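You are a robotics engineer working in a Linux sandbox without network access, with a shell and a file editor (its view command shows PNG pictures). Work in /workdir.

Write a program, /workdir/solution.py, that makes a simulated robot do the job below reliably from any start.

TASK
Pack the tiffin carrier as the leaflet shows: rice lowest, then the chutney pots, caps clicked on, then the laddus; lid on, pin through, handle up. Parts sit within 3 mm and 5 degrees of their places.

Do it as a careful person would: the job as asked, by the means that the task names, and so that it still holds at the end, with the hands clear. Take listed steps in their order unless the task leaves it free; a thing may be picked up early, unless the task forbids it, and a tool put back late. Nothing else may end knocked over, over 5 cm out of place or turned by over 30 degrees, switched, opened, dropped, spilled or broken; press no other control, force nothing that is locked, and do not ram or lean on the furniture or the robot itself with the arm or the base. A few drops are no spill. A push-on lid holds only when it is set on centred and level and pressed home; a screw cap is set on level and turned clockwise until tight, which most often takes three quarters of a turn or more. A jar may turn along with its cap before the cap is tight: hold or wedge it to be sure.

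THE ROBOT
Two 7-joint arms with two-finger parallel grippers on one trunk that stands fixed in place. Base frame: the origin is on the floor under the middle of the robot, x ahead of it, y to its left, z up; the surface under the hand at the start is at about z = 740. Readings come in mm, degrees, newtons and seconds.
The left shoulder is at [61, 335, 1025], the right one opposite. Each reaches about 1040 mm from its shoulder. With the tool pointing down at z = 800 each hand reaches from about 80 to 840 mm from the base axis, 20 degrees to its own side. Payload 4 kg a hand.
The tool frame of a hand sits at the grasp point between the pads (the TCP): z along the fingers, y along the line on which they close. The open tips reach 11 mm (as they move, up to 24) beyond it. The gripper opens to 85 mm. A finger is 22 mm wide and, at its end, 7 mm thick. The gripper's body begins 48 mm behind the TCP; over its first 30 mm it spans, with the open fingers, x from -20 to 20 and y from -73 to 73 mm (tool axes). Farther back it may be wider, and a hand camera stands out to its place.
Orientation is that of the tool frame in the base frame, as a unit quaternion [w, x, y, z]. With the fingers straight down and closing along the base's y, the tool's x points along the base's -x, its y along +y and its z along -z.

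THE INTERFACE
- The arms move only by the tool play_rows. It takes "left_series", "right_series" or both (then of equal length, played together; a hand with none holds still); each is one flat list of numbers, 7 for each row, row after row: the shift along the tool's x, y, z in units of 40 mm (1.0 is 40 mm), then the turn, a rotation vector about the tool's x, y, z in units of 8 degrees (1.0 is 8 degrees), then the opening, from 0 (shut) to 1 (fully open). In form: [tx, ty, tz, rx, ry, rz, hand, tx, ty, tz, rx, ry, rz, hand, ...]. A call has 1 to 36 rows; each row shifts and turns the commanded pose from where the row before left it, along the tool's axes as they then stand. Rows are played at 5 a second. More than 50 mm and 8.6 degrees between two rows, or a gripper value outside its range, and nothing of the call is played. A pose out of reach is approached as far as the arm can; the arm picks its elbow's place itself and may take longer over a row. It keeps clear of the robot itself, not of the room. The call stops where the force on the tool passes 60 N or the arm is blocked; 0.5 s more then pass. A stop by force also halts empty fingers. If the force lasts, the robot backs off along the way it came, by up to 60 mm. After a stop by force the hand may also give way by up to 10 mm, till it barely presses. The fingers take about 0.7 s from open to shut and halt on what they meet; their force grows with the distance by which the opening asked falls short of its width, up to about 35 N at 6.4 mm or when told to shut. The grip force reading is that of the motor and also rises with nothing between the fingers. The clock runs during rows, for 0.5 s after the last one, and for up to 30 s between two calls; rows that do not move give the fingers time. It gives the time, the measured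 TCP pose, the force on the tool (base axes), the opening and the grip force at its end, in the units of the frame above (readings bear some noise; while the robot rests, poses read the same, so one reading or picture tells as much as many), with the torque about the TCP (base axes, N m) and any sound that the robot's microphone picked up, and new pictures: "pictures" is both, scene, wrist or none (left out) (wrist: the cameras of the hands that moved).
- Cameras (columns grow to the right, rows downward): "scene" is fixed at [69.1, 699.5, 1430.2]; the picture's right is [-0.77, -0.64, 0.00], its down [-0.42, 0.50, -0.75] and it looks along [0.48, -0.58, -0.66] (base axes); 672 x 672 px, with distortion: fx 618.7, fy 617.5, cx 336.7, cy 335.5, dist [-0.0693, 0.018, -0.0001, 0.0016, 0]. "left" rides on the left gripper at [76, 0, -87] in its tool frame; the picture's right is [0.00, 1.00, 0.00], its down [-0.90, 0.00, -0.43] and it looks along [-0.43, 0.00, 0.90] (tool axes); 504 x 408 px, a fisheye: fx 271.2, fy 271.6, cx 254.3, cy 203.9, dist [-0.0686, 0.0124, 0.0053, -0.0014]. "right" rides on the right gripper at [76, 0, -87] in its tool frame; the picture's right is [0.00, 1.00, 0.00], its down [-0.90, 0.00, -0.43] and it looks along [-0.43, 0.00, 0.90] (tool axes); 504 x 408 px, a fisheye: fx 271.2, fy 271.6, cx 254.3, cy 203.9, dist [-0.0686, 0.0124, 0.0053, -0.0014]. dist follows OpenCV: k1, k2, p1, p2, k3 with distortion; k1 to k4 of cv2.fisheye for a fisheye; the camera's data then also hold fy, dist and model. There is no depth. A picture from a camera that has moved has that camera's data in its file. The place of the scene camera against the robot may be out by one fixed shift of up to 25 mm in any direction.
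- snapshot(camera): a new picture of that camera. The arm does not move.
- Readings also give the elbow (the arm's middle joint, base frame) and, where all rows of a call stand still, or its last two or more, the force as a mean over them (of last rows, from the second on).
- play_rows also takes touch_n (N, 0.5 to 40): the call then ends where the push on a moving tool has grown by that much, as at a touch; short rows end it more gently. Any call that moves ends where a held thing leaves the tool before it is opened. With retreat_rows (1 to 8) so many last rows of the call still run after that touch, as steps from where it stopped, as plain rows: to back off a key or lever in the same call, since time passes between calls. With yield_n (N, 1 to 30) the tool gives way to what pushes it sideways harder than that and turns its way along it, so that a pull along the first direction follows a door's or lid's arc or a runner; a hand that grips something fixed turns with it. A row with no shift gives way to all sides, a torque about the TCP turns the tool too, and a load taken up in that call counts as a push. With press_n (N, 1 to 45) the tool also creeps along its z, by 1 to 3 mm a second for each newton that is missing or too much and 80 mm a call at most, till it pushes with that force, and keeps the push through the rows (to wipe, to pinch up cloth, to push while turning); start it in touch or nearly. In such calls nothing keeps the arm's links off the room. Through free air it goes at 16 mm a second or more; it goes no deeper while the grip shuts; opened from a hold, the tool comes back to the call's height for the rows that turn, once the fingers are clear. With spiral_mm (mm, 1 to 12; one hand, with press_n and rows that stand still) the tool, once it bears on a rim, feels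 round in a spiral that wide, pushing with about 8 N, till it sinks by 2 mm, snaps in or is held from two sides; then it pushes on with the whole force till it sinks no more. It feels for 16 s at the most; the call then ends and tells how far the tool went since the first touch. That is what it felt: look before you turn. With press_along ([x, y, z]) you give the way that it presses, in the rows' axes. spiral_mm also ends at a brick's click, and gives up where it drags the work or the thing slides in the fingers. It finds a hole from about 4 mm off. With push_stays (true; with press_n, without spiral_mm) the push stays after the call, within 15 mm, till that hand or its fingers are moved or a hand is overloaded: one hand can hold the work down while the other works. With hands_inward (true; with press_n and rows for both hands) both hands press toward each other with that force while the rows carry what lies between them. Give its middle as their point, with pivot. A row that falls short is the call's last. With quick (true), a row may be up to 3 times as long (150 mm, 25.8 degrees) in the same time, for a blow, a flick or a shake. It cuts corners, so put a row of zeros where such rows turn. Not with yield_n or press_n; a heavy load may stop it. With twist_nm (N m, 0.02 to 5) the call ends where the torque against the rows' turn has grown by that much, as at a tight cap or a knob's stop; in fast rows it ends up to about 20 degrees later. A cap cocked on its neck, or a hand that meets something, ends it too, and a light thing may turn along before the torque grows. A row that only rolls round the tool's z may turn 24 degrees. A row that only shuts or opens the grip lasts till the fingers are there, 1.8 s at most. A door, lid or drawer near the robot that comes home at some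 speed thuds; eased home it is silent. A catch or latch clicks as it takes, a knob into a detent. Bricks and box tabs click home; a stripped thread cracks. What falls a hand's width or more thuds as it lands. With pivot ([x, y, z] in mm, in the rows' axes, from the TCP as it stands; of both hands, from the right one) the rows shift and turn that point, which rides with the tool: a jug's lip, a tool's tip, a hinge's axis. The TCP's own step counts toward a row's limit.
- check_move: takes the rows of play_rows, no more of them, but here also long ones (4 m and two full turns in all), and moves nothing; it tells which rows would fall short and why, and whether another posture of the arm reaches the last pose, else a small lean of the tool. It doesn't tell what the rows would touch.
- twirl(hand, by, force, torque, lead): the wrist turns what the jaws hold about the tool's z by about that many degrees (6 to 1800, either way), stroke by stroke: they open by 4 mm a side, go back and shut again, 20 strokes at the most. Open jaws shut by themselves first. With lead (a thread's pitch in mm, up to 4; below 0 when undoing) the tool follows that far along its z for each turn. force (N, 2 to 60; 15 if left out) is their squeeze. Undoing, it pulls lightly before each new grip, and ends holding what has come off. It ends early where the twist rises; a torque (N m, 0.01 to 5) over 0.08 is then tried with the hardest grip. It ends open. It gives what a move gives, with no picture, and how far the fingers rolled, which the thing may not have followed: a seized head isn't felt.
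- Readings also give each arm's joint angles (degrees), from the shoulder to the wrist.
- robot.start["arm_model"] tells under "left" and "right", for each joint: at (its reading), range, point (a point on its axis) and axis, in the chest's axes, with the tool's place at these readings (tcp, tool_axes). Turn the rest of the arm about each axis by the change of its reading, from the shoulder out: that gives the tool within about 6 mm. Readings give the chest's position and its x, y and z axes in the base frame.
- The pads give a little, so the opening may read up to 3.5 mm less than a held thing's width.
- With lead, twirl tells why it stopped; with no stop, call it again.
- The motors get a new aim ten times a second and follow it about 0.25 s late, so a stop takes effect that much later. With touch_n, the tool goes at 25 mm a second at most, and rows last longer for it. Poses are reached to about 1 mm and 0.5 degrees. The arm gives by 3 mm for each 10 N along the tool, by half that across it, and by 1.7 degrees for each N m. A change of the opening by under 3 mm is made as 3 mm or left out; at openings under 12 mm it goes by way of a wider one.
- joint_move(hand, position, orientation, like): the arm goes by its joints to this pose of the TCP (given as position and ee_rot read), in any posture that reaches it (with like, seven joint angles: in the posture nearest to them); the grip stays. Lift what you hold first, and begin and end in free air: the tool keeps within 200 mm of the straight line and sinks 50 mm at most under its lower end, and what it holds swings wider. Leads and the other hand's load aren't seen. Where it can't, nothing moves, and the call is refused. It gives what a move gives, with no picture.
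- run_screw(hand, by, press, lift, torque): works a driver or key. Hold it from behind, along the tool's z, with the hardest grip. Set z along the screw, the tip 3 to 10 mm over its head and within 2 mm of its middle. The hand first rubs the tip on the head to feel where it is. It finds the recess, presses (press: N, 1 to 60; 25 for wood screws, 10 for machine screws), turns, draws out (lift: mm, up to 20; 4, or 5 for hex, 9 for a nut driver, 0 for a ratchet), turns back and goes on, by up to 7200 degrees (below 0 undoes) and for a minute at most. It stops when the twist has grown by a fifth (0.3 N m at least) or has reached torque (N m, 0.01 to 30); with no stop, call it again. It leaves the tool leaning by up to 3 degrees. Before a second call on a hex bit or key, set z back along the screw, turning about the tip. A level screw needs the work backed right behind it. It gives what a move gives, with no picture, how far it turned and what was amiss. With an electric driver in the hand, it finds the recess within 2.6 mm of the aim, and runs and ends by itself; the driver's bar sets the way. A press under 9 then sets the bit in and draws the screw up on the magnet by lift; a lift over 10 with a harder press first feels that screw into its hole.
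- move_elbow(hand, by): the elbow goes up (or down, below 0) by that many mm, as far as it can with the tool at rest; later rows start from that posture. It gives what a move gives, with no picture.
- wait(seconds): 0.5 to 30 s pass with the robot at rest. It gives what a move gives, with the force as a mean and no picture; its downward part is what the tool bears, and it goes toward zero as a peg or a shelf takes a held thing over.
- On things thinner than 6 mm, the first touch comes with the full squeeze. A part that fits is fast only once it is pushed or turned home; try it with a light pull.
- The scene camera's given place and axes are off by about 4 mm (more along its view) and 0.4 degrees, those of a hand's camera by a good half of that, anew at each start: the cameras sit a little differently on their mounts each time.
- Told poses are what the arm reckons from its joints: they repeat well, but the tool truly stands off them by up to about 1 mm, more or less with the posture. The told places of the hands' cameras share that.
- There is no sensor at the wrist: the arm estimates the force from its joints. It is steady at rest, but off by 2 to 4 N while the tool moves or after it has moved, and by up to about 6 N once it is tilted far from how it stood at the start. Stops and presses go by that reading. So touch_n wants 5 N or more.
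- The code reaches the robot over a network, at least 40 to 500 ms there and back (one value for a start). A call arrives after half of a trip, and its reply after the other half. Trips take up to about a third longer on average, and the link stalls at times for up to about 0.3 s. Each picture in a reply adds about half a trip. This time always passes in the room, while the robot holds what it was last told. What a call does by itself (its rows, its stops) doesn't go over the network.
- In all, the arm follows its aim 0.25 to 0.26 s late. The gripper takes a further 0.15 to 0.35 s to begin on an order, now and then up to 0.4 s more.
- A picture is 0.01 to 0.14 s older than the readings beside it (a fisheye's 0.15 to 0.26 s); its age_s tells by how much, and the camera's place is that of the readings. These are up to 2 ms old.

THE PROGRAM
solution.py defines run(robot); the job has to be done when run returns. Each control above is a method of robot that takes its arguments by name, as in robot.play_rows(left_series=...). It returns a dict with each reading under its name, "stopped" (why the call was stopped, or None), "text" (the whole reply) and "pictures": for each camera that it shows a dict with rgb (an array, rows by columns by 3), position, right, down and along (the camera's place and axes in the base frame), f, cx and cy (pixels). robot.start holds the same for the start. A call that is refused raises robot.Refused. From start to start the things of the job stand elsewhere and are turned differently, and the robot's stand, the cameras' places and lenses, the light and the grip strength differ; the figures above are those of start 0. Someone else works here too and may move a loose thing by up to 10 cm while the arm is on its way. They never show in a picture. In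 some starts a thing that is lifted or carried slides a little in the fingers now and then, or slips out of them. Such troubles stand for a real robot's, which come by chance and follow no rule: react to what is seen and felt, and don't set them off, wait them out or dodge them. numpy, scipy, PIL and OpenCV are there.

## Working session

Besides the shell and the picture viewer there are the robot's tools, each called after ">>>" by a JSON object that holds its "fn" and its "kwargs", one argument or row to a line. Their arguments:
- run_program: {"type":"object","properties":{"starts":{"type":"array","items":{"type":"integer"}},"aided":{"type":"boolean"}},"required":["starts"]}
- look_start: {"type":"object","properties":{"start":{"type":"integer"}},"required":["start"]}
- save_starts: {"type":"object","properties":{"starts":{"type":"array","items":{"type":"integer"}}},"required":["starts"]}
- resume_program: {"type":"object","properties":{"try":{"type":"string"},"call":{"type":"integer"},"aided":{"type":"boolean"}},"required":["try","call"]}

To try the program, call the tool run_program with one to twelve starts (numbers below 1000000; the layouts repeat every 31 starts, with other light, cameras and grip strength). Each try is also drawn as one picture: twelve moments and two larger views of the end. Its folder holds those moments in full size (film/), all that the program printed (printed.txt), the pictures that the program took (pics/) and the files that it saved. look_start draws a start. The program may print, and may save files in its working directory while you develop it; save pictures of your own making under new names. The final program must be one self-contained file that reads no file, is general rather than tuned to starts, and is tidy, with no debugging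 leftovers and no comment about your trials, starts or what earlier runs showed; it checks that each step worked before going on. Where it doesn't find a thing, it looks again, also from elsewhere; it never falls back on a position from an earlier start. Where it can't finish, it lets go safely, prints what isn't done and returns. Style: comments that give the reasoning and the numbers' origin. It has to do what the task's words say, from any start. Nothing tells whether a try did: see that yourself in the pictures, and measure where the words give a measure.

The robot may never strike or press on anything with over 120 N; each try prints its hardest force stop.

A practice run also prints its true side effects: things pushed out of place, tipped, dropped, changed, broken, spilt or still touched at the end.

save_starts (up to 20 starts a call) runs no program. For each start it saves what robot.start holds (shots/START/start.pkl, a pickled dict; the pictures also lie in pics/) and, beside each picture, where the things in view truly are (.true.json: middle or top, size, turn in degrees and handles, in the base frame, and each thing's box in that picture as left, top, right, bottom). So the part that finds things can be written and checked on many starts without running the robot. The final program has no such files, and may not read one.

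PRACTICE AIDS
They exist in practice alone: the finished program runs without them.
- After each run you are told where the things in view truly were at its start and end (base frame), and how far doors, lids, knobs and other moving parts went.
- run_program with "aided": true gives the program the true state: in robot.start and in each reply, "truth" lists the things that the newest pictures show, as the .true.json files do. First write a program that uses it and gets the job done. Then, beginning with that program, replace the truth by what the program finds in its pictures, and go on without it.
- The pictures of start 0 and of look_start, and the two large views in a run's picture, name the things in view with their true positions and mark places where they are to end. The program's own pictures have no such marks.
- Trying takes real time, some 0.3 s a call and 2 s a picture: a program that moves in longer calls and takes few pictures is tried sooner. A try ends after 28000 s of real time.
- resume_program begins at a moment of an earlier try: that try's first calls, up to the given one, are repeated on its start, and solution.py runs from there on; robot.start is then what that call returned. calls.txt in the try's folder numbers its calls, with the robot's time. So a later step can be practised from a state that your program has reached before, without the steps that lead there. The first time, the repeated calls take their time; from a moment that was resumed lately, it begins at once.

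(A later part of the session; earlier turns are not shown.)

```bash
cd /workdir/dev; cat s5.py dbg.py ld2.py
```

```text
# ---------------------------------------------------------------- planning

Step = namedtuple("Step", "name place")                      # the place of the thing's foot, in frame axes
Hold = namedtuple("Hold", "tool opening width release")      # the tool's pose in the thing's axes; openings
Fitting = namedtuple("Fitting", "hold place entry")          # a way into the frame: from place + entry to place
Stand = namedtuple("Stand", "arm thing hold pose slant")     # a thing's pose at which an arm can take or leave it

POT_SLOTS = {"green pot": 90, "red pot": 210, "white pot": 330}  # as in the leaflet's view from above
STEPS = [Step("rice tier", FLOOR * Z), Step("tier", (FLOOR + PITCH) * Z),
         *(Step(name, polar(36.5, slot, FLOOR + PITCH + TIER_FLOOR)) for name, slot in POT_SLOTS.items()),
         *(Step("cap", polar(36.5, slot, FLOOR + PITCH + TIER_FLOOR + 22)) for slot in POT_SLOTS.values()),
         Step("tier", (FLOOR + 2 * PITCH) * Z),
         *(Step("laddu", polar(40, slot, FLOOR + 2 * PITCH + TIER_FLOOR)) for slot in (45, 135, 225, 315)),
         Step("lid", (FLOOR + 3 * PITCH) * Z), Step("pin", np.array([91.5, 0, HOLE_Z]))]

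# The point that the pads close on, how far it lies behind their tips, the
# opening on the way in, the thing's width there, and the opening to let go.
GRIPS = {"tier": ((0, 67.3, 42), 13, 26, 3.5, 18), "lid": ((0, 0, 25), 8, 50, 27, 45),
         "pot": ((0, 0, 22), 7, 64, 46, 51), "cap": ((0, 0, 8), 3.6, 72, 52.5, 58),
         "laddu": ((0, 0, 20), 8, 60, 39, 46), "frame": ((UPRIGHT_X, -15, 188), 13, 24, 3, 20)}


def make_hold(point, R, depth, opening, width, release):
    """The hold is raised as far as it takes to keep the fingers 1.2 mm off the table."""
    tool = tips_at(point + depth * R[:, 2], R, width)
    lowest = tool.out(hand_balls(round(width))[:, :3])[:, 2].min()
    return Hold(tool.moved(max(1.2 - lowest, 0) * Z), opening, width, release)


def round_hold(shape, lean, side=1):
    point, *sizes = GRIPS[shape]
    return make_hold(np.multiply(point, (1, side, 1)), pointing_down(0, lean), *sizes)


def pin_hold(along, yaw, lean, roll=0):
    """A hold on the head or, further along, on the shaft; the roll is about the pin."""
    pin = Pin.lying(0 * X, 0).moved(-TABLE * Z)
    sizes = (4, 30, 16.6, 28) if along < 12 else (4, 15, 4.6, 15)
    hold = make_hold(pin.out(along * X), turn(X, roll) @ pointing_down(yaw, lean), *sizes)
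    return hold._replace(tool=pin.inverse() @ hold.tool)


@lru_cache(None)
def table_holds(shape):
    """Holds for moving a thing about on the table, the surest first."""
    if shape == "frame":
        # An upright's faces are pinched beside the handle's hinge.
        point, *sizes = GRIPS[shape]
        return [make_hold(np.add(np.multiply(point, (x, 1, 1)), 0.2 * lean * Y), turn(X, lean) @ pointing_down(yaw), *sizes)
                for lean in (0, 20) for x in (1, -1) for yaw in (90, 270)]
    if shape == "pin":
        # A pin that lies far off and across the arm can only be reached with a roll, which the head is too low for.
        ways = [(0, lean, 0) for lean in (0, 15, 30, 40)] + [(along, lean, 0) for along in (30, 75) for lean in (0, 25)]
        ways += [(30, 15, 10), (30, 0, 15), (30, 0, 22)]
        return [pin_hold(along, yaw, a, b) for along, lean, roll in ways for yaw in (0, 180)
                for a in {lean, -lean} for b in {roll, -roll}]
    return [round_hold(shape, lean, side) for lean in (0, -15, -25, 15, -35, 25, -42)
            for side in ((1, -1) if shape == "tier" else (1,))]


def fittings(step):
    """The ways to bring the step's thing to its place, the roomiest first.

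    They were found by testing the hand's shape against the frame, the tier
    and the neighbours; each leaves 3 mm or more. Fingers close along the
    tier's wall, and the wrist leans to the middle to miss the uprights.
    """
    shape, slot = step.name.split()[-1], heading(step.place)
    if shape == "pin":
        # The lean keeps the hand behind the head and off the upright.
        entry = (UPRIGHT_X + 14 + PIN_TIP - step.place[0]) * X
        return [Fitting(pin_hold(-4, 0, 30), standing(step.place, 180), entry)]
    if shape == "tier":
        # Held on the side away from the handle, with the camera towards one upright or the other.
        ways = [(90 + side * (90 - yaw), lean, side) for side in (-1, 1)
                for yaw, lean in ((12, 0), (-8, -15), (-15, -25), (22, 15), (-28, -35), (25, 25))]
    elif shape == "lid":
        ways = [(yaw, lean, 1) for lean in (0, -15, -25, -35) for yaw in range(0, 360, 45)]
    elif shape == "laddu":
        skew = -8 * np.sign(step.place[0] * step.place[1])
        ways = [(slot + 180 + skew / 2, -20, 1), (slot + 180 + skew, -11, 1), (slot + skew, 11, 1)]
    elif step.place[1] > 0:
        ways = [(slot, 6, 1), (slot + 180, -15, 1), (slot + 180, -25, 1)]
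    else:
        ways = [(slot + 180, lean, 1) for lean in (-15, -10, -22)]
    return [Fitting(round_hold(shape, lean, side), standing(step.place, yaw), (FRAME_TOP + 10 - step.place[2]) * Z)
            for yaw, lean, side in ways]


FITTINGS = [fittings(step) for step in STEPS]


def fitting_ease(arm, frame_pose, fitting):
    tool = fitting.place @ fitting.hold.tool
    return min(arm.ease(frame_pose @ tool), arm.ease(frame_pose @ tool.moved(fitting.entry)))


def handle_grasp(frame_pose, R, raised):
    """The pads hold the handle's 11 mm grip 9 mm behind their tips."""
    return frame_pose @ tips_at(handle_line([90], raised)[0] + 9 * R[:, 2], R, 11)


def handle_ways(arms, frame_pose):
    """Arms and tool axes (in frame axes) that can swing the handle up, the most upright first."""
    for (roll, lean), arm, yaw in product(((0, 0), (20, 0), (-20, 0), (0, 20), (0, -20)), arms, (0, 180)):
        R = turn(X, roll) @ pointing_down(yaw, lean)
        if all(arm.ease(handle_grasp(frame_pose, R, raised).moved(over * Z)) > 1
               for raised, over in ((FOLDED, 0), (FOLDED, 45), (40, 0), (RAISED, 20))):
            yield arm, R


class Scene:
    """What stands on the table, and where the arms can take and leave things."""

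    def __init__(self, table, things, arms):
        self.table, self.arms, self.fresh = table, arms, True
        self.frame = next(t for t in things if t.name == "frame")
        self.loose = [t for t in things if t is not self.frame]
        self.goal = None  # the frame's pose to be, while it has yet to be put there
        self.fixtures = [posts for posts in (table.rest_posts(things), table.leaflet_posts()) if len(posts)]

    def obstacles(self, *but):
        return self.fixtures + [t.posts() for t in (self.frame, *self.loose) if t not in but]

    def check_around(self, thing, view):
        """A neighbour that has left its place may now stand in the hand's way."""
        for other in () if self.fresh else self.loose:
            if other is not thing and apart(other.pose.p, thing.pose.p) < 170 + other.kind.radius \
                    and other.in_view(view, 0.6) and not other.refit([view], 4):
                inside = other.pose.out(other.outline[:, :3] * (0.7, 0.7, 1))
                if view.sample(view.shares["table"], inside).mean() > 0.2:
                    raise Trouble(f"the {other.name} has been moved")

    def top(self, thing):
        """The TCP's height for carrying the thing. The frame need only clear the tiers, the pin's tip the leaflet."""
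        return {"frame": TABLE + 272, "pin": TABLE + 310}.get(thing.shape, CRUISE)

    def room(self, stand, obstacles):
        """The least gap on the way up from a stand. What the load starts on or beside doesn't count."""
        arm, thing, hold = stand[:3]
        load = placed(hold.tool.inverse(), thing.underside())
        least = 20
        for n, pose in enumerate(arm.ascent(stand.pose @ hold.tool, stand.slant, self.top(thing))):
            least = min(least, clearance(arm.balls(pose, hold.opening), obstacles))
            if n > 2:
                least = min(least, clearance(placed(pose, load), obstacles) + 2)
            if least < 3:
                break
        return least

    def best_stand(self, stands, enough=12):
        """The first of the stands with enough room, else the roomiest with 3 mm, else None."""
        best, most = None, 3
        for stand in stands:
            for slant in (False, True)[:1 + (stand.hold.tool.R[2, 2] > -0.99)]:
                room = self.room(stand._replace(slant=slant), self.obstacles(stand.thing))
                if room > most:
                    best, most = stand._replace(slant=slant), room + 1
                if room >= enough:
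                    return best
        return best

    def stands(self, arm, thing, hold, pose):
        """The stands within reach for a thing at a pose, the easiest first. Round things may be taken from any side."""
        poses = [pose] if thing.shape in ("frame", "pin") else [standing(pose.p, yaw) for yaw in range(0, 360, 12)]
        rated = [(arm.ease(pose @ hold.tool), n) for n, pose in enumerate(poses)]
        return [Stand(arm, thing, hold, poses[n], False) for ease, n in sorted(rated, reverse=True) if ease > 1]

    def usable(self, number):
        return [(arm, fitting) for fitting in FITTINGS[number] for arm in self.arms
                if fitting_ease(arm, self.goal or self.frame.pose, fitting) > 0]

    def direct_way(self, number, places):
        """A stand at one of the places (thing, pose) and a fitting that go together, or None."""
        options = [(fitting, stand) for arm, fitting in self.usable(number)
                   for thing, pose in places for stand in self.stands(arm, thing, fitting.hold, pose)]
        stand = self.best_stand(stand for _, stand in options)
        return stand and (stand, next(f for f, s in options if s.hold is stand.hold))

    def gaps(self, obstacles):
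        """For each cell of the table's map, its distance to the nearest obstacle or edge."""
        free = self.table.on_table.copy()
        for x, y, _, radius in np.vstack(obstacles):
            row, column = self.table.cells(np.array([x, y]))
            cv2.circle(free, (int(column), int(row)), int(radius / self.table.STEP), 0, -1)
        return cv2.distanceTransform(free, cv2.DIST_L2, 5) * self.table.STEP

    def free_poses(self, thing, arm, kept=()):
        """Poses for the thing on free table, roomy ones in the arm's easy reach first."""
        # The hand needs 150 mm round the frame's middle.
        frame = np.array([(*pose.p, 150) for pose in (self.frame.pose, self.goal) if pose])
        gaps = self.gaps([*self.obstacles(thing), frame, *kept])
        points, rated = self.table.grid[::7, ::7].reshape(-1, 3), []
        points = points[gaps[::7, ::7].ravel() > thing.kind.radius + 12]
        for yaw in range(0, 360, 30) if thing.shape == "pin" else (0,):
            balls = placed(standing(0 * Z, yaw), thing.underside())
            gap = (gaps[self.table.cells(points[:, None] + balls[:, :3])] - balls[:, 3]).min(1)
            merit = np.minimum(gap, 50) - np.abs(np.linalg.norm(flat(points - arm.shoulder), axis=1) - 500) / 8 \
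                - np.linalg.norm(points - self.frame.pose.p, axis=1) / 100
            rated += [(m, p, yaw) for m, p, g in zip(merit, points, gap) if g > 12]
        rated.sort(key=lambda r: -r[0])
        return [Pin.lying(p, yaw) if thing.shape == "pin" else standing(p) for _, p, yaw in rated[:150]]

    def free_stand(self, arm, thing, hold, near, kept=(), then=None):
        """Where the arm can leave a thing that it holds, near an arm and fit for the step `then`, or None."""
        for pose in self.free_poses(thing, near, kept):
            stand = self.best_stand(self.stands(arm, thing, hold, pose)[:5])
            if stand and (then is None or self.direct_way(then, [(thing, pose)])):
                return stand

    def way_aside(self, thing, kept=(), then=None):
        """Stands to take a thing and to leave it on free table, or None."""
        take = self.best_stand((stand for hold in table_holds(thing.shape) for arm in self.arms
                                for stand in self.stands(arm, thing, hold, thing.pose)), enough=8)
        packers = [arm for arm, _ in self.usable(then)] if then is not None else []
        if take:
            near = packers[0] if packers and take.arm not in packers else take.arm
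            leave = self.free_stand(take.arm, thing, take.hold, near, kept, then)
            return leave and (take, leave)

    def suits(self, frame_pose, done, least):
        """Whether the steps to come can be done with the frame there, each by the arm on its things' side."""
        for number in range(done, len(STEPS)):
            big = KINDS[STEPS[number].name].radius > 50
            alike = [t.pose.p for t in self.loose if (t.kind.radius > 50) == big] or [frame_pose.p]
            arm = min(self.arms, key=lambda a: apart(a.shoulder, np.mean(alike, 0)))
            if not any(fitting_ease(arm, frame_pose, fitting) > least for fitting in FITTINGS[number]):
                return False
        return any(handle_ways(self.arms, frame_pose))

    def in_the_way(self, p):
        return [t for t in self.loose if clearance(np.array([(*p, 71)]), [t.posts()]) < 12]

    def frame_goal(self, done):
        """The pose for the frame that suits all steps and takes the least work."""
        here, gaps = self.frame.pose, self.gaps(self.fixtures)
        points = np.vstack([here.p, self.table.grid[::5, ::5][gaps[::5, ::5] > 78]])
        cost = np.linalg.norm(points - here.p, axis=1) / 100
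        for thing in self.loose:
            posts = thing.posts()
            gap = (cdist(points[:, :2], posts[:, :2]) - posts[:, 3]).min(1) - 71
            # Things in the way must be moved first, and near ones are hard to take.
            cost += (gap < 12) * (6 if thing.kind.radius > 50 else 3) + np.clip((60 - gap) / 30, 0, 1.6)
        yaws = here.yaw + np.array(sorted(range(-180, 180, 10), key=abs))
        for p in points[np.argsort(cost)]:
            # No fitting for the slots nearest to the arm reaches further than 660 mm.
            if min(apart(p, arm.shoulder) for arm in self.arms) < 660:
                for yaw in yaws:
                    if self.suits(standing(p, yaw), done, 4):
                        return standing(p, yaw)
        raise Trouble("there is no place for the frame within reach")

    def frame_way(self, goal):
        """Stands to take the frame and leave it at the goal, or turned as near to that as one hold allows."""
        takes = [self.best_stand(self.stands(arm, self.frame, hold, self.frame.pose))
                 for hold in table_holds("frame") for arm in self.arms]
        for short in sorted(range(-150, 180, 30), key=abs):
            for take in filter(None, takes):
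                leave = self.best_stand(self.stands(take.arm, self.frame, take.hold, standing(goal.p, goal.yaw + short)))
                if leave:
                    return take, leave
        raise Trouble("the frame can't be reached")


# ======================= DEV ONLY
import pickle,time,traceback
np.set_printoptions(precision=1,suppress=True,linewidth=200)
_N=[0]; _J=[None]; _T0=time.time()
def _w(*a):
    with open('dev.txt','a') as f: print(f"#{_N[0]}",*a,file=f)
_call=Rig.call
def _logged(self,control,**a):
    r=_call(self,control,**a); _N[0]+=1
    with open('log.txt','a') as f:
        h=[k[:-7] for k in a if k.endswith('series')]+[a.get('hand',a.get('camera'))]
        o='left' if h[0]=='right' else 'right'
        f.write(f"#{_N[0]} {control} { {k:(v if not k.endswith('series') else len(v)//7) for k,v in a.items()} }\n"+' | '.join(l for l in r['text'].split('\n') if not l.startswith((o,'chest')) and 'elbow:' not in l and 'joints allow' not in l)+'\n')
    if control!='snapshot':
        x=[l for l in r['text'].split('\n') if not l.startswith(('left_','right_','clock','chest')) and 'as was asked' not in l and 'joints allow' not in l]
        if x: _w('TEXT',x)
    return r
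Rig.call=_logged
_look=Arm.look
def _l(self):
    v=_look(self); v.tag=_N[0]; v.truth=self.rig.reading.get('truth')
    p=dict(self.rig.reading['pictures'][self.name]); j=_J[0]; c=j and j.carry
    ctx=dict(done=j.done,frame=j.scene and (j.scene.frame.pose.p,j.scene.frame.pose.R,j.scene.frame.stacked),thing=c and c.thing.name,pose=c and (c.thing.pose.p,c.thing.pose.R),
             in_hand=c and c.in_hand and (c.in_hand.p,c.in_hand.R),who=[f.name for f in traceback.extract_stack()[-5:-1]]) if j else {}
    pickle.dump(dict(pic=p,p=v.tool.p,R=v.tool.R,w=v.width,err=self.mount_error,mount=self.mount,hand=self.name,truth=v.truth,ctx=ctx),open(f'v{_N[0]:03d}.pkl','wb'))
    return v
Arm.look=_l
_NAME={'frame':'tiffin frame','tier':'tiffin tier','lid':'tiffin lid','cap':'blue pot cap','pin':'locking pin','red pot':'chutney pot','green pot':'chutney pot','white pot':'chutney pot'}
def _mid(th): return th.pose.out((91.5,0,0)) if th.name=='pin' else th.pose.out(Z*{'frame':103.5,'laddu':19,'cap':5.5}.get(th.shape,th.kind.height/2))
def _err(th,T):
    c=_mid(th); t=min((t for t in T or [] if t['name']==_NAME.get(th.name,th.name)),key=lambda t:np.linalg.norm(t['centre']-c),default=None)
    if t is None: return '-'
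    s=f"e{c-t['centre']}"
    if th.name=='frame': s+=f"/{wrap(th.pose.yaw-t['yaw']):.1f}d"
    if th.name=='pin': s+=f"/{wrap(th.pose.yaw+180-t['yaw']):.1f}d"
    elif t.get('tilt'): s+=f" tilt{t['tilt']}"
    return s
_fit=Thing.fit
def _f(self,views,fr):
    p=self.pose; ok=_fit(self,views,fr)
    if len(views)==1 and not any(f.name=='check_around' for f in traceback.extract_stack()) or (len(views)==1 and not ok):
        _w(f"  fit {self.name} h{views[0].tool.p[2]-TABLE:.0f} s{self.strength:.2f} d{self.pose.p-p.p}",_err(self,getattr(views[0],'truth',None)),'' if ok else 'FAIL')
    return ok
Thing.fit=_f
def _wrap(cls,name,after=None):
    g=getattr(cls,name)
    def h(self,*a,**k):
        rig=_J[0].rig
        if not after: _w(name,getattr(getattr(self,'thing',None),'name',''),f"t={rig.reading['clock']:.0f}")
        r=g(self,*a,**k)
        if after: _w('  '+name,after(self,a,r))
        return r
    setattr(cls,name,h)
for _n in('leave','pack','thread','nudge'): _wrap(Carry,_n)
for _n in('survey','raise_handle','put_down'): _wrap(Job,_n)
_tk=Carry.take
def _t(self):
    R=(self.source.pose@self.hold.tool).R
    _w('take',self.thing.name,self.arm.name,self.source.pose.p[:2],f"lean{angle_between(R[:,2],-Z):.0f}",'slant'*self.source.slant,f"t={self.arm.rig.reading['clock']:.0f} real={time.time()-_T0:.0f}"); _tk(self)
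Carry.take=_t
_wrap(Carry,'close',lambda s,a,r:f"w{s.arm.width} f{s.arm.read('finger_force')} off{s.in_hand.p-s.hold.tool.inverse().p}")
_wrap(Carry,'set_down',lambda s,a,r:f"{s.arm.pose.p-a[0].p}")
_wrap(Carry,'look',lambda s,a,r:f"load {_err(s.thing,r.truth)} w{s.arm.width}")
def _packed(s,a,r):
    T=s.rig.reading.get('truth') or []; F=[t for t in T if t['name']=='tiffin frame']
    if not F: return ''
    F=standing(at_height(F[0]['centre'],TABLE),F[0]['yaw']); st=STEPS[s.done-1]
    t=min((t for t in T if t['name']==_NAME.get(st.name,st.name)),key=lambda t:np.linalg.norm(t['centre']-F.out(st.place+Z*15)),default=None)
    if t is None: return 'none'
    e=F.into(t['centre'])-st.place*(st.name!='pin'); _R.append(f"{st.name[:3]}{np.hypot(*e[:2]):.1f}"+(f"t{t['tilt']}" if t.get('tilt') and st.name!='pin' else ''))
    return f"seen{(r-st.place)[:2]} TRUE {st.name} off{e[:2]} foot{t['foot_top_z'][0]-TABLE-st.place[2]:.1f} tilt{t.get('tilt')}"
_R=[]
_wrap(Job,'inspect',_packed)
_ji=Job.__init__
def _i(self,robot): _J[0]=self; _ji(self,robot)
Job.__init__=_i
_ti=Trouble.__init__
def _tt(self,*a): _w('TROUBLE',*a); Exception.__init__(self,*a)
Trouble.__init__=_tt
_run=run
def run(robot):
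    try: _run(robot)
    finally: print(' '.join(_R),f"real {time.time()-_T0:.0f}s")
from t9 import *
use(globals(),'s2.py','s5.py','s6.py')
def V(run,n):
    f=f'/workdir/runs/{run}/v{n:03d}.pkl'; v=getview(globals(),f); v.ctx=pickle.load(open(f,'rb')).get('ctx'); return v
def tfind(v,name,near):
    return min((t for t in v.truth if t['name']==NAME.get(name,name)),key=lambda t:np.linalg.norm(np.array(t['centre'])-near),default=None)
def tframe(v,stacked):
    t=tfind(v,'frame',0*Z); return Frame('frame',standing(at_height(t['centre'],TABLE),t['yaw']),stacked)
def load_of(v):
    c=v.ctx; return (Pin if c['thing']=='pin' else Thing)(c['thing'],v.tool@Pose(*c['in_hand']))
def hide(v,th):
    foot=th.underside()[:,:3]*1.05; v.hide(th.pose.out(np.vstack([foot,foot+th.kind.height*Z])))
def show(v,things,s=2,mask=True):
    im=bgr(v,s)
    if mask: im=np.uint8(im*(0.55+0.45*cv2.resize(v.shown,None,fx=s,fy=s))[...,None])
    for th,col in zip(things,((0,0,255),(0,255,255),(255,0,255),(255,255,0))*4): dots(im,v,contour(th.outline,th.pose,v.camera.p)[0],s,col,1 if s>1.4 else 0)
    return im
```

```bash
cd /workdir/runs; wc -l 024_start*/dev.txt; head -120 024_start1/dev.txt | cut -c1-220
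```

```text
  257 024_start1/dev.txt
  246 024_start2/dev.txt
  321 024_start26/dev.txt
  262 024_start3/dev.txt
 1086 total
#4 put_down  t=20
#4 survey  t=20
#16 TEXT ['left hand out of reach, approached as far as the arm can: row 1']
#31 TEXT ['right hand out of reach, approached as far as the arm can: row 1']
#35 TEXT ['right hand out of reach, approached as far as the arm can: row 1']
#48 take frame left [571.4 -38.4] lean0  t=150 real=121
#50 TEXT ['left hand out of reach, approached as far as the arm can: row 1']
#51   fit frame h270 s0.37 d[-0.1 -0.5  0. ] e[-1.7  0.   0.5]/0.5d 
#53   fit frame h259 s0.37 d[0.2 0.2 0. ] e[-1.5  0.3  0.5]/0.6d 
#55   fit frame h199 s0.37 d[0.  0.2 0. ] e[-1.5  0.5  0.5]/0.2d 
#56   close w3.2 f28.8 off[ 1.3  0.  -0.2]
#57 leave frame t=167
#59   look load e[0.4 0.6 0.4]/-0.5d tilt1 w2.9
#63   set_down [-0.9 -0.1  0.3]
#67 take rice tier right [514.1 139.7] lean0  t=189 real=154
#69 TEXT ['right hand out of reach, approached as far as the arm can: row 1']
#70   fit rice tier h280 s0.54 d[1.7 1.3 0. ] e[0.8 1.  0.5] 
#72   fit rice tier h114 s0.54 d[0.8 0.9 0. ] e[1.5 1.9 0.5] 
#74   fit rice tier h55 s0.50 d[ 2.1 -0.1  0. ] e[3.6 1.8 0.5] 
#75   close w3.6 f30.3 off[0.  0.  1.7]
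#76 pack rice tier t=208
#78   look load e[0.3 0.  1.3] tilt1 w3.6
#78   fit frame h280 s0.40 d[-1.6  0.9  0. ] e[-0.6  0.9  0.5]/-0.3d 
#82   look load e[-0.   0.   3.9] tilt1 w3.2
#85 TROUBLE the rice tier does not come to rest at its height
#86 put_down  t=231
#86 leave rice tier t=231
#88 TEXT ['right hand out of reach, approached as far as the arm can: row 1']
#89   look load e[-0.3  1.  10.9] tilt1 w3.2
#93   set_down [-0.4 -0.5  8.9]
#95 survey  t=255
#109 TEXT ['left hand out of reach, approached as far as the arm can: row 1']
#124 TEXT ['right hand out of reach, approached as far as the arm can: row 1']
#127 take rice tier right [ 546.2 -605. ] lean0  t=340 real=264
#129 TEXT ['right hand out of reach, approached as far as the arm can: row 1']
#130   fit rice tier h280 s0.50 d[-0.4  1.1  0. ] e[-0.2  1.1 -0.5] 
#132   fit rice tier h113 s0.42 d[-0.6  0.6  0. ] e[-0.8  1.7 -0.5] 
#134   fit rice tier h55 s0.45 d[ 0.  -0.1  0. ] e[-0.8  1.6  0.5] 
#135   close w3.2 f30.3 off[0.  0.  1.7]
#136 pack rice tier t=359
#138 TEXT ['right hand out of reach, approached as far as the arm can: row 1']
#139   look load e[0.2 1.  0.5] tilt1 w3.2
#139   fit frame h281 s0.41 d[0.5 0.  0. ] e[-0.5  0.3  0.5]/-0.2d 
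#143   look load e[0.6 0.9 0.7] tilt1 w3.2
#146   set_down [-0.1  0.2  0.5]
#150   fit frame h280 s0.42 d[0.9 0.4 0. ] e[0.4 0.7 0.5]/-0.3d 
#150   fit rice tier h280 s0.46 d[-0.3 -0.5  0. ] e[0.1 0.1 0.1] 
#150   inspect seen[ 0.5 -0.4] TRUE rice tier off[0. 0.] foot0.4 tilt0
#152 take tier left [702.6 406.6] lean0  t=398 real=304
#154   fit tier h280 s0.44 d[-0.1 -0.5  0. ] e[-1.5 -1.9  0.5] 
#156   fit tier h114 s0.45 d[ 0.  -0.5  0. ] e[-1.5 -2.4  0.5] 
#158   fit tier h52 s0.47 d[0.3 0.3 0. ] e[-1.2 -2.   0.5] 
#159   close w4.0 f30.9 off[ 0.  0. -1.]
#160 pack tier t=414
#162   look load e[-1.1 -0.   0.3] w4.0
#162   fit frame h280 s0.37 d[-0.9 -1.6  0. ] e[-0.5 -0.9  0.5]/-0.2d 
#165   look load e[-0.8 -0.5  1. ] w4.0
#168   set_down [ 0.2 -0.4  1.1]
#172   fit frame h280 s0.37 d[-0.7  0.5  0. ] e[-1.3 -0.4  0.5]/-0.6d 
#172   fit tier h280 s0.43 d[ 0.5 -1.7  0. ] e[-0.9 -0.4  0.1] 
#172   inspect seen[2.  0.2] TRUE tier off[ 2.  -0.2] foot0.4 tilt0
#172 nudge tier t=439
#179   set_down [ 0.6 -0.4 -1.2]
#183   fit frame h280 s0.37 d[ 0.2 -0.1  0. ] e[-1.1 -0.4  0.5]/-0.5d 
#183   fit tier h280 s0.45 d[ 0.5 -0.5  0. ] e[-0.7 -1.2  0.1] 
#183   inspect seen[0.8 0.3] TRUE tier off[0. 0.] foot0.4 tilt0
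#185 take green pot right [446.6 -38.6] lean6  t=478 real=360
#187   fit green pot h279 s0.61 d[0.2 0.8 0. ] e[-0.2  0.2  0. ] 
#189   fit green pot h97 s0.63 d[-1.  -0.1  0. ] e[-1.3  0.1  0. ] 
#191   fit green pot h37 s0.56 d[-0.3  0.3  0. ] e[-1.5  0.4  0. ] 
#192   close w45.6 f18.5 off[-0.1  0.   0.3]
#193 pack green pot t=495
#195 TEXT ['right hand out of reach, approached as far as the arm can: row 1']
#196   look load e[ 1.2  0.7 -0.4] w45.6
#196   fit frame h280 s0.28 d[1.2 0.8 0. ] e[0.1 0.4 0.5]/-0.2d 
#199   look load e[ 1.1  0.9 -0.3] w45.6
#202   set_down [-0.2  0.2 -0.6]
#206   fit frame h280 s0.32 d[0.2 0.2 0. ] e[0.2 0.6 0.5]/-0.1d 
#206   fit green pot h280 s0.67 d[-2.  -0.2  0. ] e[0.6 0.4 0. ] 
#206   inspect seen[ 0.3 -1.9] TRUE green pot off[ 0.2 -2.3] foot0.0 tilt0
#206 nudge green pot t=524
#213   set_down [ 0.8  0.1 -0.2]
#217   fit frame h280 s0.32 d[ 0.3 -0.5  0. ] e[0.6 0.1 0.5]/0.1d 
#217   fit green pot h280 s0.65 d[0.2 0.2 0. ] e[1.1 0.4 0. ] 
#217   inspect seen[0.3 0.3] TRUE green pot off[ 0.4 -0.3] foot0.0 tilt0
#217 take red pot right [ 567.4 -329.3] lean15  t=548 real=416
#220 TEXT ['right hand out of reach, approached as far as the arm can: row 1']
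#221   fit red pot h280 s0.66 d[0.  0.8 0. ] e[0.5 0.5 0. ] 
#223   fit red pot h96 s0.63 d[-0.2 -0.4  0. ] e[0.3 0.1 0. ] 
#225   fit red pot h36 s0.55 d[-0.4  0.5  0. ] e[-0.2  0.6  0. ] 
#226   close w45.6 f19.3 off[-0.6  0.   0.1]
#227 TEXT ['stopped in row 6 (right hand): the held thing left the tool; the commanded pose is now the measured one']
#227 TROUBLE the right arm was stopped: stopped in row 6 (right hand): the held thing left the tool; the commanded pose is now the measured one
#227 put_down  t=570
#228 survey  t=572
#242 TEXT ['left hand out of reach, approached as far as the arm can: row 1']
#257 TEXT ['right hand out of reach, approached as far as the arm can: row 1']
#260 take red pot right [ 575.8 -336.5] lean15  t=658 real=486
#262   fit red pot h279 s0.65 d[ 1.  -0.2  0. ] e[0.8 0.3 0. ] 
#264   fit red pot h97 s0.59 d[-0.2 -0.3  0. ] e[0.6 0.  0. ] 
#266   fit red pot h36 s0.44 d[-0.3 -0.3  0. ] e[ 0.4 -0.2  0. ] 
#267   close w45.6 f18.5 off[0.3 0.  0.4]
#268 pack red pot t=674
#270   look load e[ 1.  -0.5  0.5] tilt1 w45.6
#270   fit frame h281 s0.35 d[1.1 1.4 0. ] e[0.2 1.4 0.5]/-0.1d 
#273   look load e[ 0.5 -0.3  0.1] w45.6
#276   set_down [ 0.1  0.5 -0.4]
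#280   fit frame h280 s0.40 d[ 0.4 -1.1  0. ] e[0.6 0.3 0.5]/-0.5d 
#280   fit red pot h280 s0.52 d[-1.   2.9  0. ] e[0.1 1.2 0. ] 
#280   inspect seen[-2.6 -0.5] TRUE red pot off[-1.8  0.2] foot0.0 tilt0
#280 nudge red pot t=698
#287   set_down [-0.2  0.1  1. ]
#291   fit frame h279 s0.40 d[0.1 0.6 0. ] e[0.6 1.  0.5]/-0.5d 
#291   fit red pot h279 s0.50 d[-1.2  0.5  0. ] e[-1.   1.5  0. ] 
#291   inspect seen[-0.3 -1. ] TRUE red pot off[0.3 0.9] foot0.0 tilt0
#291 take white pot right [ 524.4 -450.7] lean10  t=722 real=537
#293   fit white pot h281 s0.53 d[ 0.4 -0.4  0. ] e[ 0.8 -0.1  0. ] 
#295   fit white pot h96 s0.52 d[0.1 0.1 0. ] e[0.9 0.  0. ] 
#297   fit white pot h36 s0.48 d[ 0.  -0.3  0. ] e[ 0.9 -0.2  0. ] 
#298   close w45.6 f19.3 off[-0.3  0.   0. ]
```

```bash
cd /workdir/runs; sed -n '121,257p' 024_start1/dev.txt | grep -v "out of reach, approached as far as the arm can: row 1'\]" | cut -c1-200
```

```text
#299 pack white pot t=738
#301   look load e[0.5 0.9 0.4] tilt1 w45.6
#301   fit frame h279 s0.39 d[-1.2 -0.9  0. ] e[-0.5  0.1  0.5]/3.3d 
#304   look load e[0.6 1.5 0.5] tilt1 w45.6
#307   set_down [-0.1 -0.8  0.4]
#311   fit frame h280 s0.32 d[0.6 1.1 0. ] e[0.1 1.2 0.5]/0.0d 
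#311   fit white pot h280 s0.44 d[ 0.9 -3.4  0. ] e[-0.1 -0.2  0. ] 
#311   inspect seen[3.9 0.6] TRUE white pot off[2.5 1. ] foot0.0 tilt0
#311 nudge white pot t=766
#318   set_down [0.3 0.1 0.2]
#322   fit frame h280 s0.32 d[-0.3  0.2  0. ] e[-0.1  1.3  0.5]/-0.1d 
#322   fit white pot h280 s0.41 d[ 0.2 -1.   0. ] e[-0.1  0.4  0. ] 
#322   inspect seen[1.4 0.2] TRUE white pot off[0.4 0.2] foot0.0 tilt0
#322 take cap right [ 427.  -415.7] lean6  t=790 real=587
#324   fit cap h280 s0.73 d[-0.3  0.3  0. ] e[-0.3  0.5  0.5] 
#326   fit cap h85 s0.62 d[ 0.5 -0.3  0. ] e[0.2 0.2 0.5] 
#328   fit cap h24 s0.50 d[ 0.  -0.4  0. ] e[ 0.2 -0.2  0.5] 
#329   close w53.2 f33.1 off[ 0.4  0.  -0.6]
#330 pack cap t=807
#333   look load e[-0.5 -0.1  0.7] w53.2
#333   fit frame h281 s0.30 d[ 0.7 -0.3  0. ] e[0.6 1.  0.5]/-0.7d 
#336   look load e[-0.3  0.4  0. ] w53.2
#339   set_down [-0.1  0.2  2.9]
#341 TEXT ['heard: snap']
#348   fit frame h280 s0.35 d[-0.4 -0.2  0. ] e[0.2 0.9 0.5]/-0.2d 
#348   fit cap h280 s0.60 d[3.4 1.7 0. ] e[ 0.2  0.7 -0.5] 
#348   inspect seen[-1.   3.9] TRUE cap off[-1.1  3.9] foot0.0 tilt0
#348 nudge cap t=843
#355   set_down [0.4 0.3 1.1]
#359   fit frame h280 s0.34 d[-0.1 -0.4  0. ] e[0.1 0.5 0.5]/-0.3d 
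#359   fit cap h280 s0.70 d[-0.7 -0.5  0. ] e[-0.   0.  -0.5] 
#359   inspect seen[ 0.7 -0.4] TRUE cap off[ 0.4 -0.3] foot0.0 tilt0
#359 take cap right [ 510.1 -248.5] lean15  t=866 real=652
#363   fit cap h280 s0.69 d[-0.4 -0.1  0. ] e[-0.2  0.4  0.5] 
#365   fit cap h85 s0.72 d[0.1 0.1 0. ] e[-0.1  0.5  0.5] 
#367   fit cap h24 s0.63 d[-0.4  0.2  0. ] e[-0.5  0.6  0.5] 
#368   close w52.0 f32.9 off[ 0.7  0.  -0.5]
#369 pack cap t=891
#372   look load e[ 0.6 -0.   0.8] w52.0
#372   fit frame h280 s0.42 d[0.3 1.1 0. ] e[0.3 1.6 0.5]/-0.3d 
#375   look load e[ 0.7 -0.3  0.3] w52.0
#378 TROUBLE the cap does not come to rest at its height
#379 put_down  t=915
#379 leave cap t=915
#381   look load e[-0.3  0.3 -0.3] tilt3 w52.0
#385   set_down [-0.3 -0.3  0. ]
#387 survey  t=934
#419 take cap right [ 545.8 -435.7] lean15  t=1018 real=768
#421   fit cap h280 s0.68 d[ 0.3 -0.3  0. ] e[0.1 0.1 0.5] 
#423   fit cap h85 s0.72 d[ 0.5 -0.5  0. ] e[ 0.5 -0.4  0.5] 
#425   fit cap h24 s0.67 d[0.1 0.3 0. ] e[ 0.6 -0.1  0.5] 
#426   close w52.0 f33.1 off[ 0.4  0.  -0.1]
#427 pack cap t=1033
#429   look load e[-0.2 -0.2  0.6] w52.0
#429   fit frame h279 s0.40 d[1.4 0.8 0. ] e[0.6 0.9 0.5]/0.4d 
#432   look load e[0.2 0.4 0.6] w52.0
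#436   set_down [-0.1  0.3  2. ]
#438 TEXT ['heard: snap']
#445   fit frame h280 s0.39 d[-0.4  0.1  0. ] e[0.2 1.  0.5]/-0.3d 
#445   fit cap h280 s0.55 d[0.  2.6 0. ] e[-0.6  1.  -0.5] 
#445   inspect seen[-2.8 -0.7] TRUE cap off[-2.8  0.3] foot0.0 tilt0
#445 nudge cap t=1066
#452   set_down [-0.5  0.1  0.1]
#456   fit frame h279 s0.39 d[0.2 0.3 0. ] e[0.4 1.3 0.5]/-0.5d 
#456   fit cap h279 s0.58 d[0.2 0.  0. ] e[-1.2  0.8 -0.5] 
#456   inspect seen[-0.3 -0.8] TRUE cap off[-0.7  1.1] foot0.0 tilt0
#456 take cap right [ 607.6 -171.6] lean15  t=1090 real=842
#458   fit cap h280 s0.69 d[0.3 0.4 0. ] e[-0.1  0.7  0.5] 
#460   fit cap h85 s0.72 d[ 0.5 -0.7  0. ] e[0.4 0.1 0.5] 
#462   fit cap h24 s0.70 d[0.3 0.  0. ] e[0.7 0.1 0.5] 
#463   close w52.4 f33.4 off[0.5 0.  0.1]
#464 TEXT ['stopped in row 8 (right hand): the held thing left the tool; the commanded pose is now the measured one']
#464 TROUBLE the right arm was stopped: stopped in row 8 (right hand): the held thing left the tool; the commanded pose is now the measured one
#464 put_down  t=1104
#465 survey  t=1105
#497 take cap right [ 607.6 -172.5] lean15  t=1184 real=907
#499   fit cap h282 s0.67 d[-0.3 -0.5  0. ] e[-0.7 -0.   0.5] 
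#501   fit cap h84 s0.72 d[0.8 0.1 0. ] e[0.1 0.1 0.5] 
#503   fit cap h25 s0.67 d[0.3 0.1 0. ] e[0.5 0.2 0.5] 
#504   close w52.0 f33.7 off[-0.4  0.   0.3]
#505 pack cap t=1201
#508   look load e[0.5 1.2 0.1] w52.0
#508   fit frame h280 s0.33 d[1.5 1.  0. ] e[0.9 1.1 0.5]/2.7d 
#511   look load e[-0.3  1.   0.7] w52.0
#514 TROUBLE the cap does not come to rest at its height
#515 put_down  t=1225
#515 leave cap t=1225
#518   look load e[ 0.1 -0.3  0.6] w52.0
#522   set_down [ 0.6 -0.4  0.4]
#524 survey  t=1248
#556 take cap right [ 546.2 -436.2] lean15  t=1325 real=1027
#558   fit cap h280 s0.66 d[ 0.5 -0.4  0. ] e[-0.4 -0.6  0.5] 
#560   fit cap h85 s0.72 d[ 0.5 -0.1  0. ] e[ 0.1 -0.7  0.5] 
#562   fit cap h24 s0.69 d[0.  0.2 0. ] e[ 0.1 -0.5  0.5] 
#563   close w52.0 f32.8 off[0.2 0.  0.1]
#564 pack cap t=1340
#567   look load e[-0.   1.1  0.5] w52.0
#567   fit frame h280 s0.34 d[0.7 0.7 0. ] e[0.1 0.9 0.5]/1.1d 
#570   look load e[ 0.1  0.9 -0.1] w52.0
#574   set_down [ 0.2 -0.3  1.9]
#576 TEXT ['heard: snap']
#583   fit frame h280 s0.31 d[ 0.1 -0.1  0. ] e[0.2 0.9 0.5]/1.2d 
#583   fit cap h280 s0.68 d[ 0.7 -0.2  0. ] e[-0.3  1.5 -0.5] 
#583   inspect seen[1.7 0.9] TRUE cap off[2.7 2. ] foot0.0 tilt0
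#585 take tier left [767.6 150.8] lean0  t=1392 real=1095
#587   fit tier h280 s0.51 d[ 0.9 -0.3  0. ] e[-0.5 -0.5  0.5] 
#589   fit tier h114 s0.45 d[ 0.1 -1.   0. ] e[-0.4 -1.5  0.5] 
#591   fit tier h53 s0.40 d[0.2 0.1 0. ] e[-0.1 -1.5  0.5] 
#592   close w4.0 f30.2 off[ 0.   0.  -0.8]
#593 pack tier t=1410
#595   look load e[-0.6 -0.7  2.2] tilt1 w3.6
#595   fit frame h280 s0.29 d[-0.4 -2.   0. ] e[-0.3 -1.1  0.5]/1.5d 
#598   look load e[-1.1  0.1  2.9] tilt1 w3.6
#601   set_down [-0.  -0.1  2.5]
#605   fit frame h280 s0.36 d[-0.3  1.   0. ] e[-0.5 -0.1  0.5]/-0.5d 
#605   fit tier h280 s0.47 d[ 0.  -1.2  0. ] e[-1.4 -0.7  0.1] 
#605   inspect seen[1.6 0. ] TRUE tier off[1.1 0.9] foot0.4 tilt0
#607 take laddu right [ 669.5 -532.7] lean20  t=1446 real=1138
#609   fit laddu h280 s0.66 d[1.3 0.4 0. ] e[0.8 0.7 0. ] 
#611   fit laddu h93 s0.64 d[ 0.1 -0.7  0. ] e[0.9 0.  0. ] 
#613   fit laddu h35 s0.58 d[-0.1  0.2  0. ] e[0.8 0.2 0. ] 
#618   close w38.4 f4.7 off[-0.   0.   0.9]
#619 TEXT ['stopped in row 6 (right hand): the held thing left the tool; the commanded pose is now the measured one']
#619 TROUBLE the right arm was stopped: stopped in row 6 (right hand): the held thing left the tool; the commanded pose is now the measured one
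#619 put_down  t=1467
```

```bash
cd /workdir/runs; grep -A1 -E '^#(79|80|81|82|83|84|85|86) ' 024_start1/log.txt | cut -c1-700
```

```text
#79 play_rows {'right_series': 7}
clock: 213.2 | right_position: [534.5, -30.9, 1012.9] | right_ee_rot: [-0.001, 0.582, 0.813, 0.0] | right_force: [-0.6, 0.4, -2.6] | right_mean force: [-0.62, 0.46, -2.64] | right_torque: [0.07, 0.29, -0.09] | right_grip_width: 3.6 | right_finger_force: 30.4 | right_joint angles: [31.2, 36.4, -1.6, 61.1, 0.8, 82.6, 76.2]
#80 play_rows {'right_series': 36, 'touch_n': 6}
clock: 221.0 | right_position: [534.0, -31.1, 835.0] | right_ee_rot: [-0.002, 0.582, 0.813, -0.001] | right_force: [-0.9, 0.5, -3.1] | right_torque: [0.02, 0.25, 0.04] | right_grip_width: 3.2 | right_finger_force: 30.1 | right_joint angles: [30.5, 45.6, -2.8, 78.4, 2.2, 56.3, 75.1]
#81 play_rows {'right_series': 8, 'touch_n': 6}
clock: 223.2 | right_position: [534.3, -30.7, 809.6] | right_ee_rot: [-0.001, 0.582, 0.813, 0.0] | right_force: [0.3, 0.8, -4.1] | right_mean force: [0.3, 0.79, -4.16] | right_torque: [-0.02, 0.39, -0.07] | right_grip_width: 3.2 | right_finger_force: 29.3 | right_joint angles: [31.3, 47.6, -1.3, 79.4, 1.1, 53.1, 76.0]
#82 snapshot {'camera': 'right'}
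taken
#83 play_rows {'right_series': 2}
clock: 224.2 | right_position: [534.9, -30.4, 805.8] | right_ee_rot: [0.003, 0.582, 0.813, -0.001] | right_force: [-0.3, 1.1, -3.9] | right_torque: [-0.09, 0.36, -0.08] | right_grip_width: 3.2 | right_finger_force: 30.0 | right_joint angles: [31.7, 47.9, -1.0, 79.6, 1.4, 52.4, 75.5]
#84 play_rows {'right_series': 11, 'touch_n': 6}
clock: 226.0 | right_position: [534.6, -30.5, 801.2] | right_ee_rot: [0.003, 0.582, 0.813, 0.001] | right_force: [-0.1, 1.3, -2.3] | right_torque: [-0.05, 0.32, -0.07] | right_grip_width: 3.2 | right_finger_force: 29.7 | right_joint angles: [31.6, 48.2, -1.2, 80.1, 1.4, 51.5, 75.5] | stopped in row 6 (right hand): the force on the tool changed by as much as was asked; the commanded pose now lies on the row's line, as far along as the tool got
#85 play_rows {'right_series': 9, 'touch_n': 6}
clock: 227.4 | right_position: [535.2, -29.9, 801.4] | right_ee_rot: [0.002, 0.586, 0.811, 0.0] | right_force: [-0.1, 0.7, -2.3] | right_torque: [0.07, 0.27, -0.09] | right_grip_width: 3.2 | right_finger_force: 29.8 | right_joint angles: [31.6, 48.4, -1.1, 79.7, 1.4, 51.8, 75.1] | stopped in row 4 (right hand): the force on the tool changed by as much as was asked; the commanded pose now lies on the row's line, as far along as the tool got
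#86 play_rows {'right_series': 13}
clock: 230.6 | right_position: [536.1, -31.4, 1019.5] | right_ee_rot: [0.001, 0.586, 0.811, -0.002] | right_force: [1.1, 0.5, -3.5] | right_mean force: [0.91, 0.61, -3.42] | right_torque: [-0.18, 0.55, -0.1] | right_grip_width: 3.2 | right_finger_force: 29.5 | right_joint angles: [30.6, 36.6, -2.9, 59.6, 1.9, 84.0, 75.1]
```

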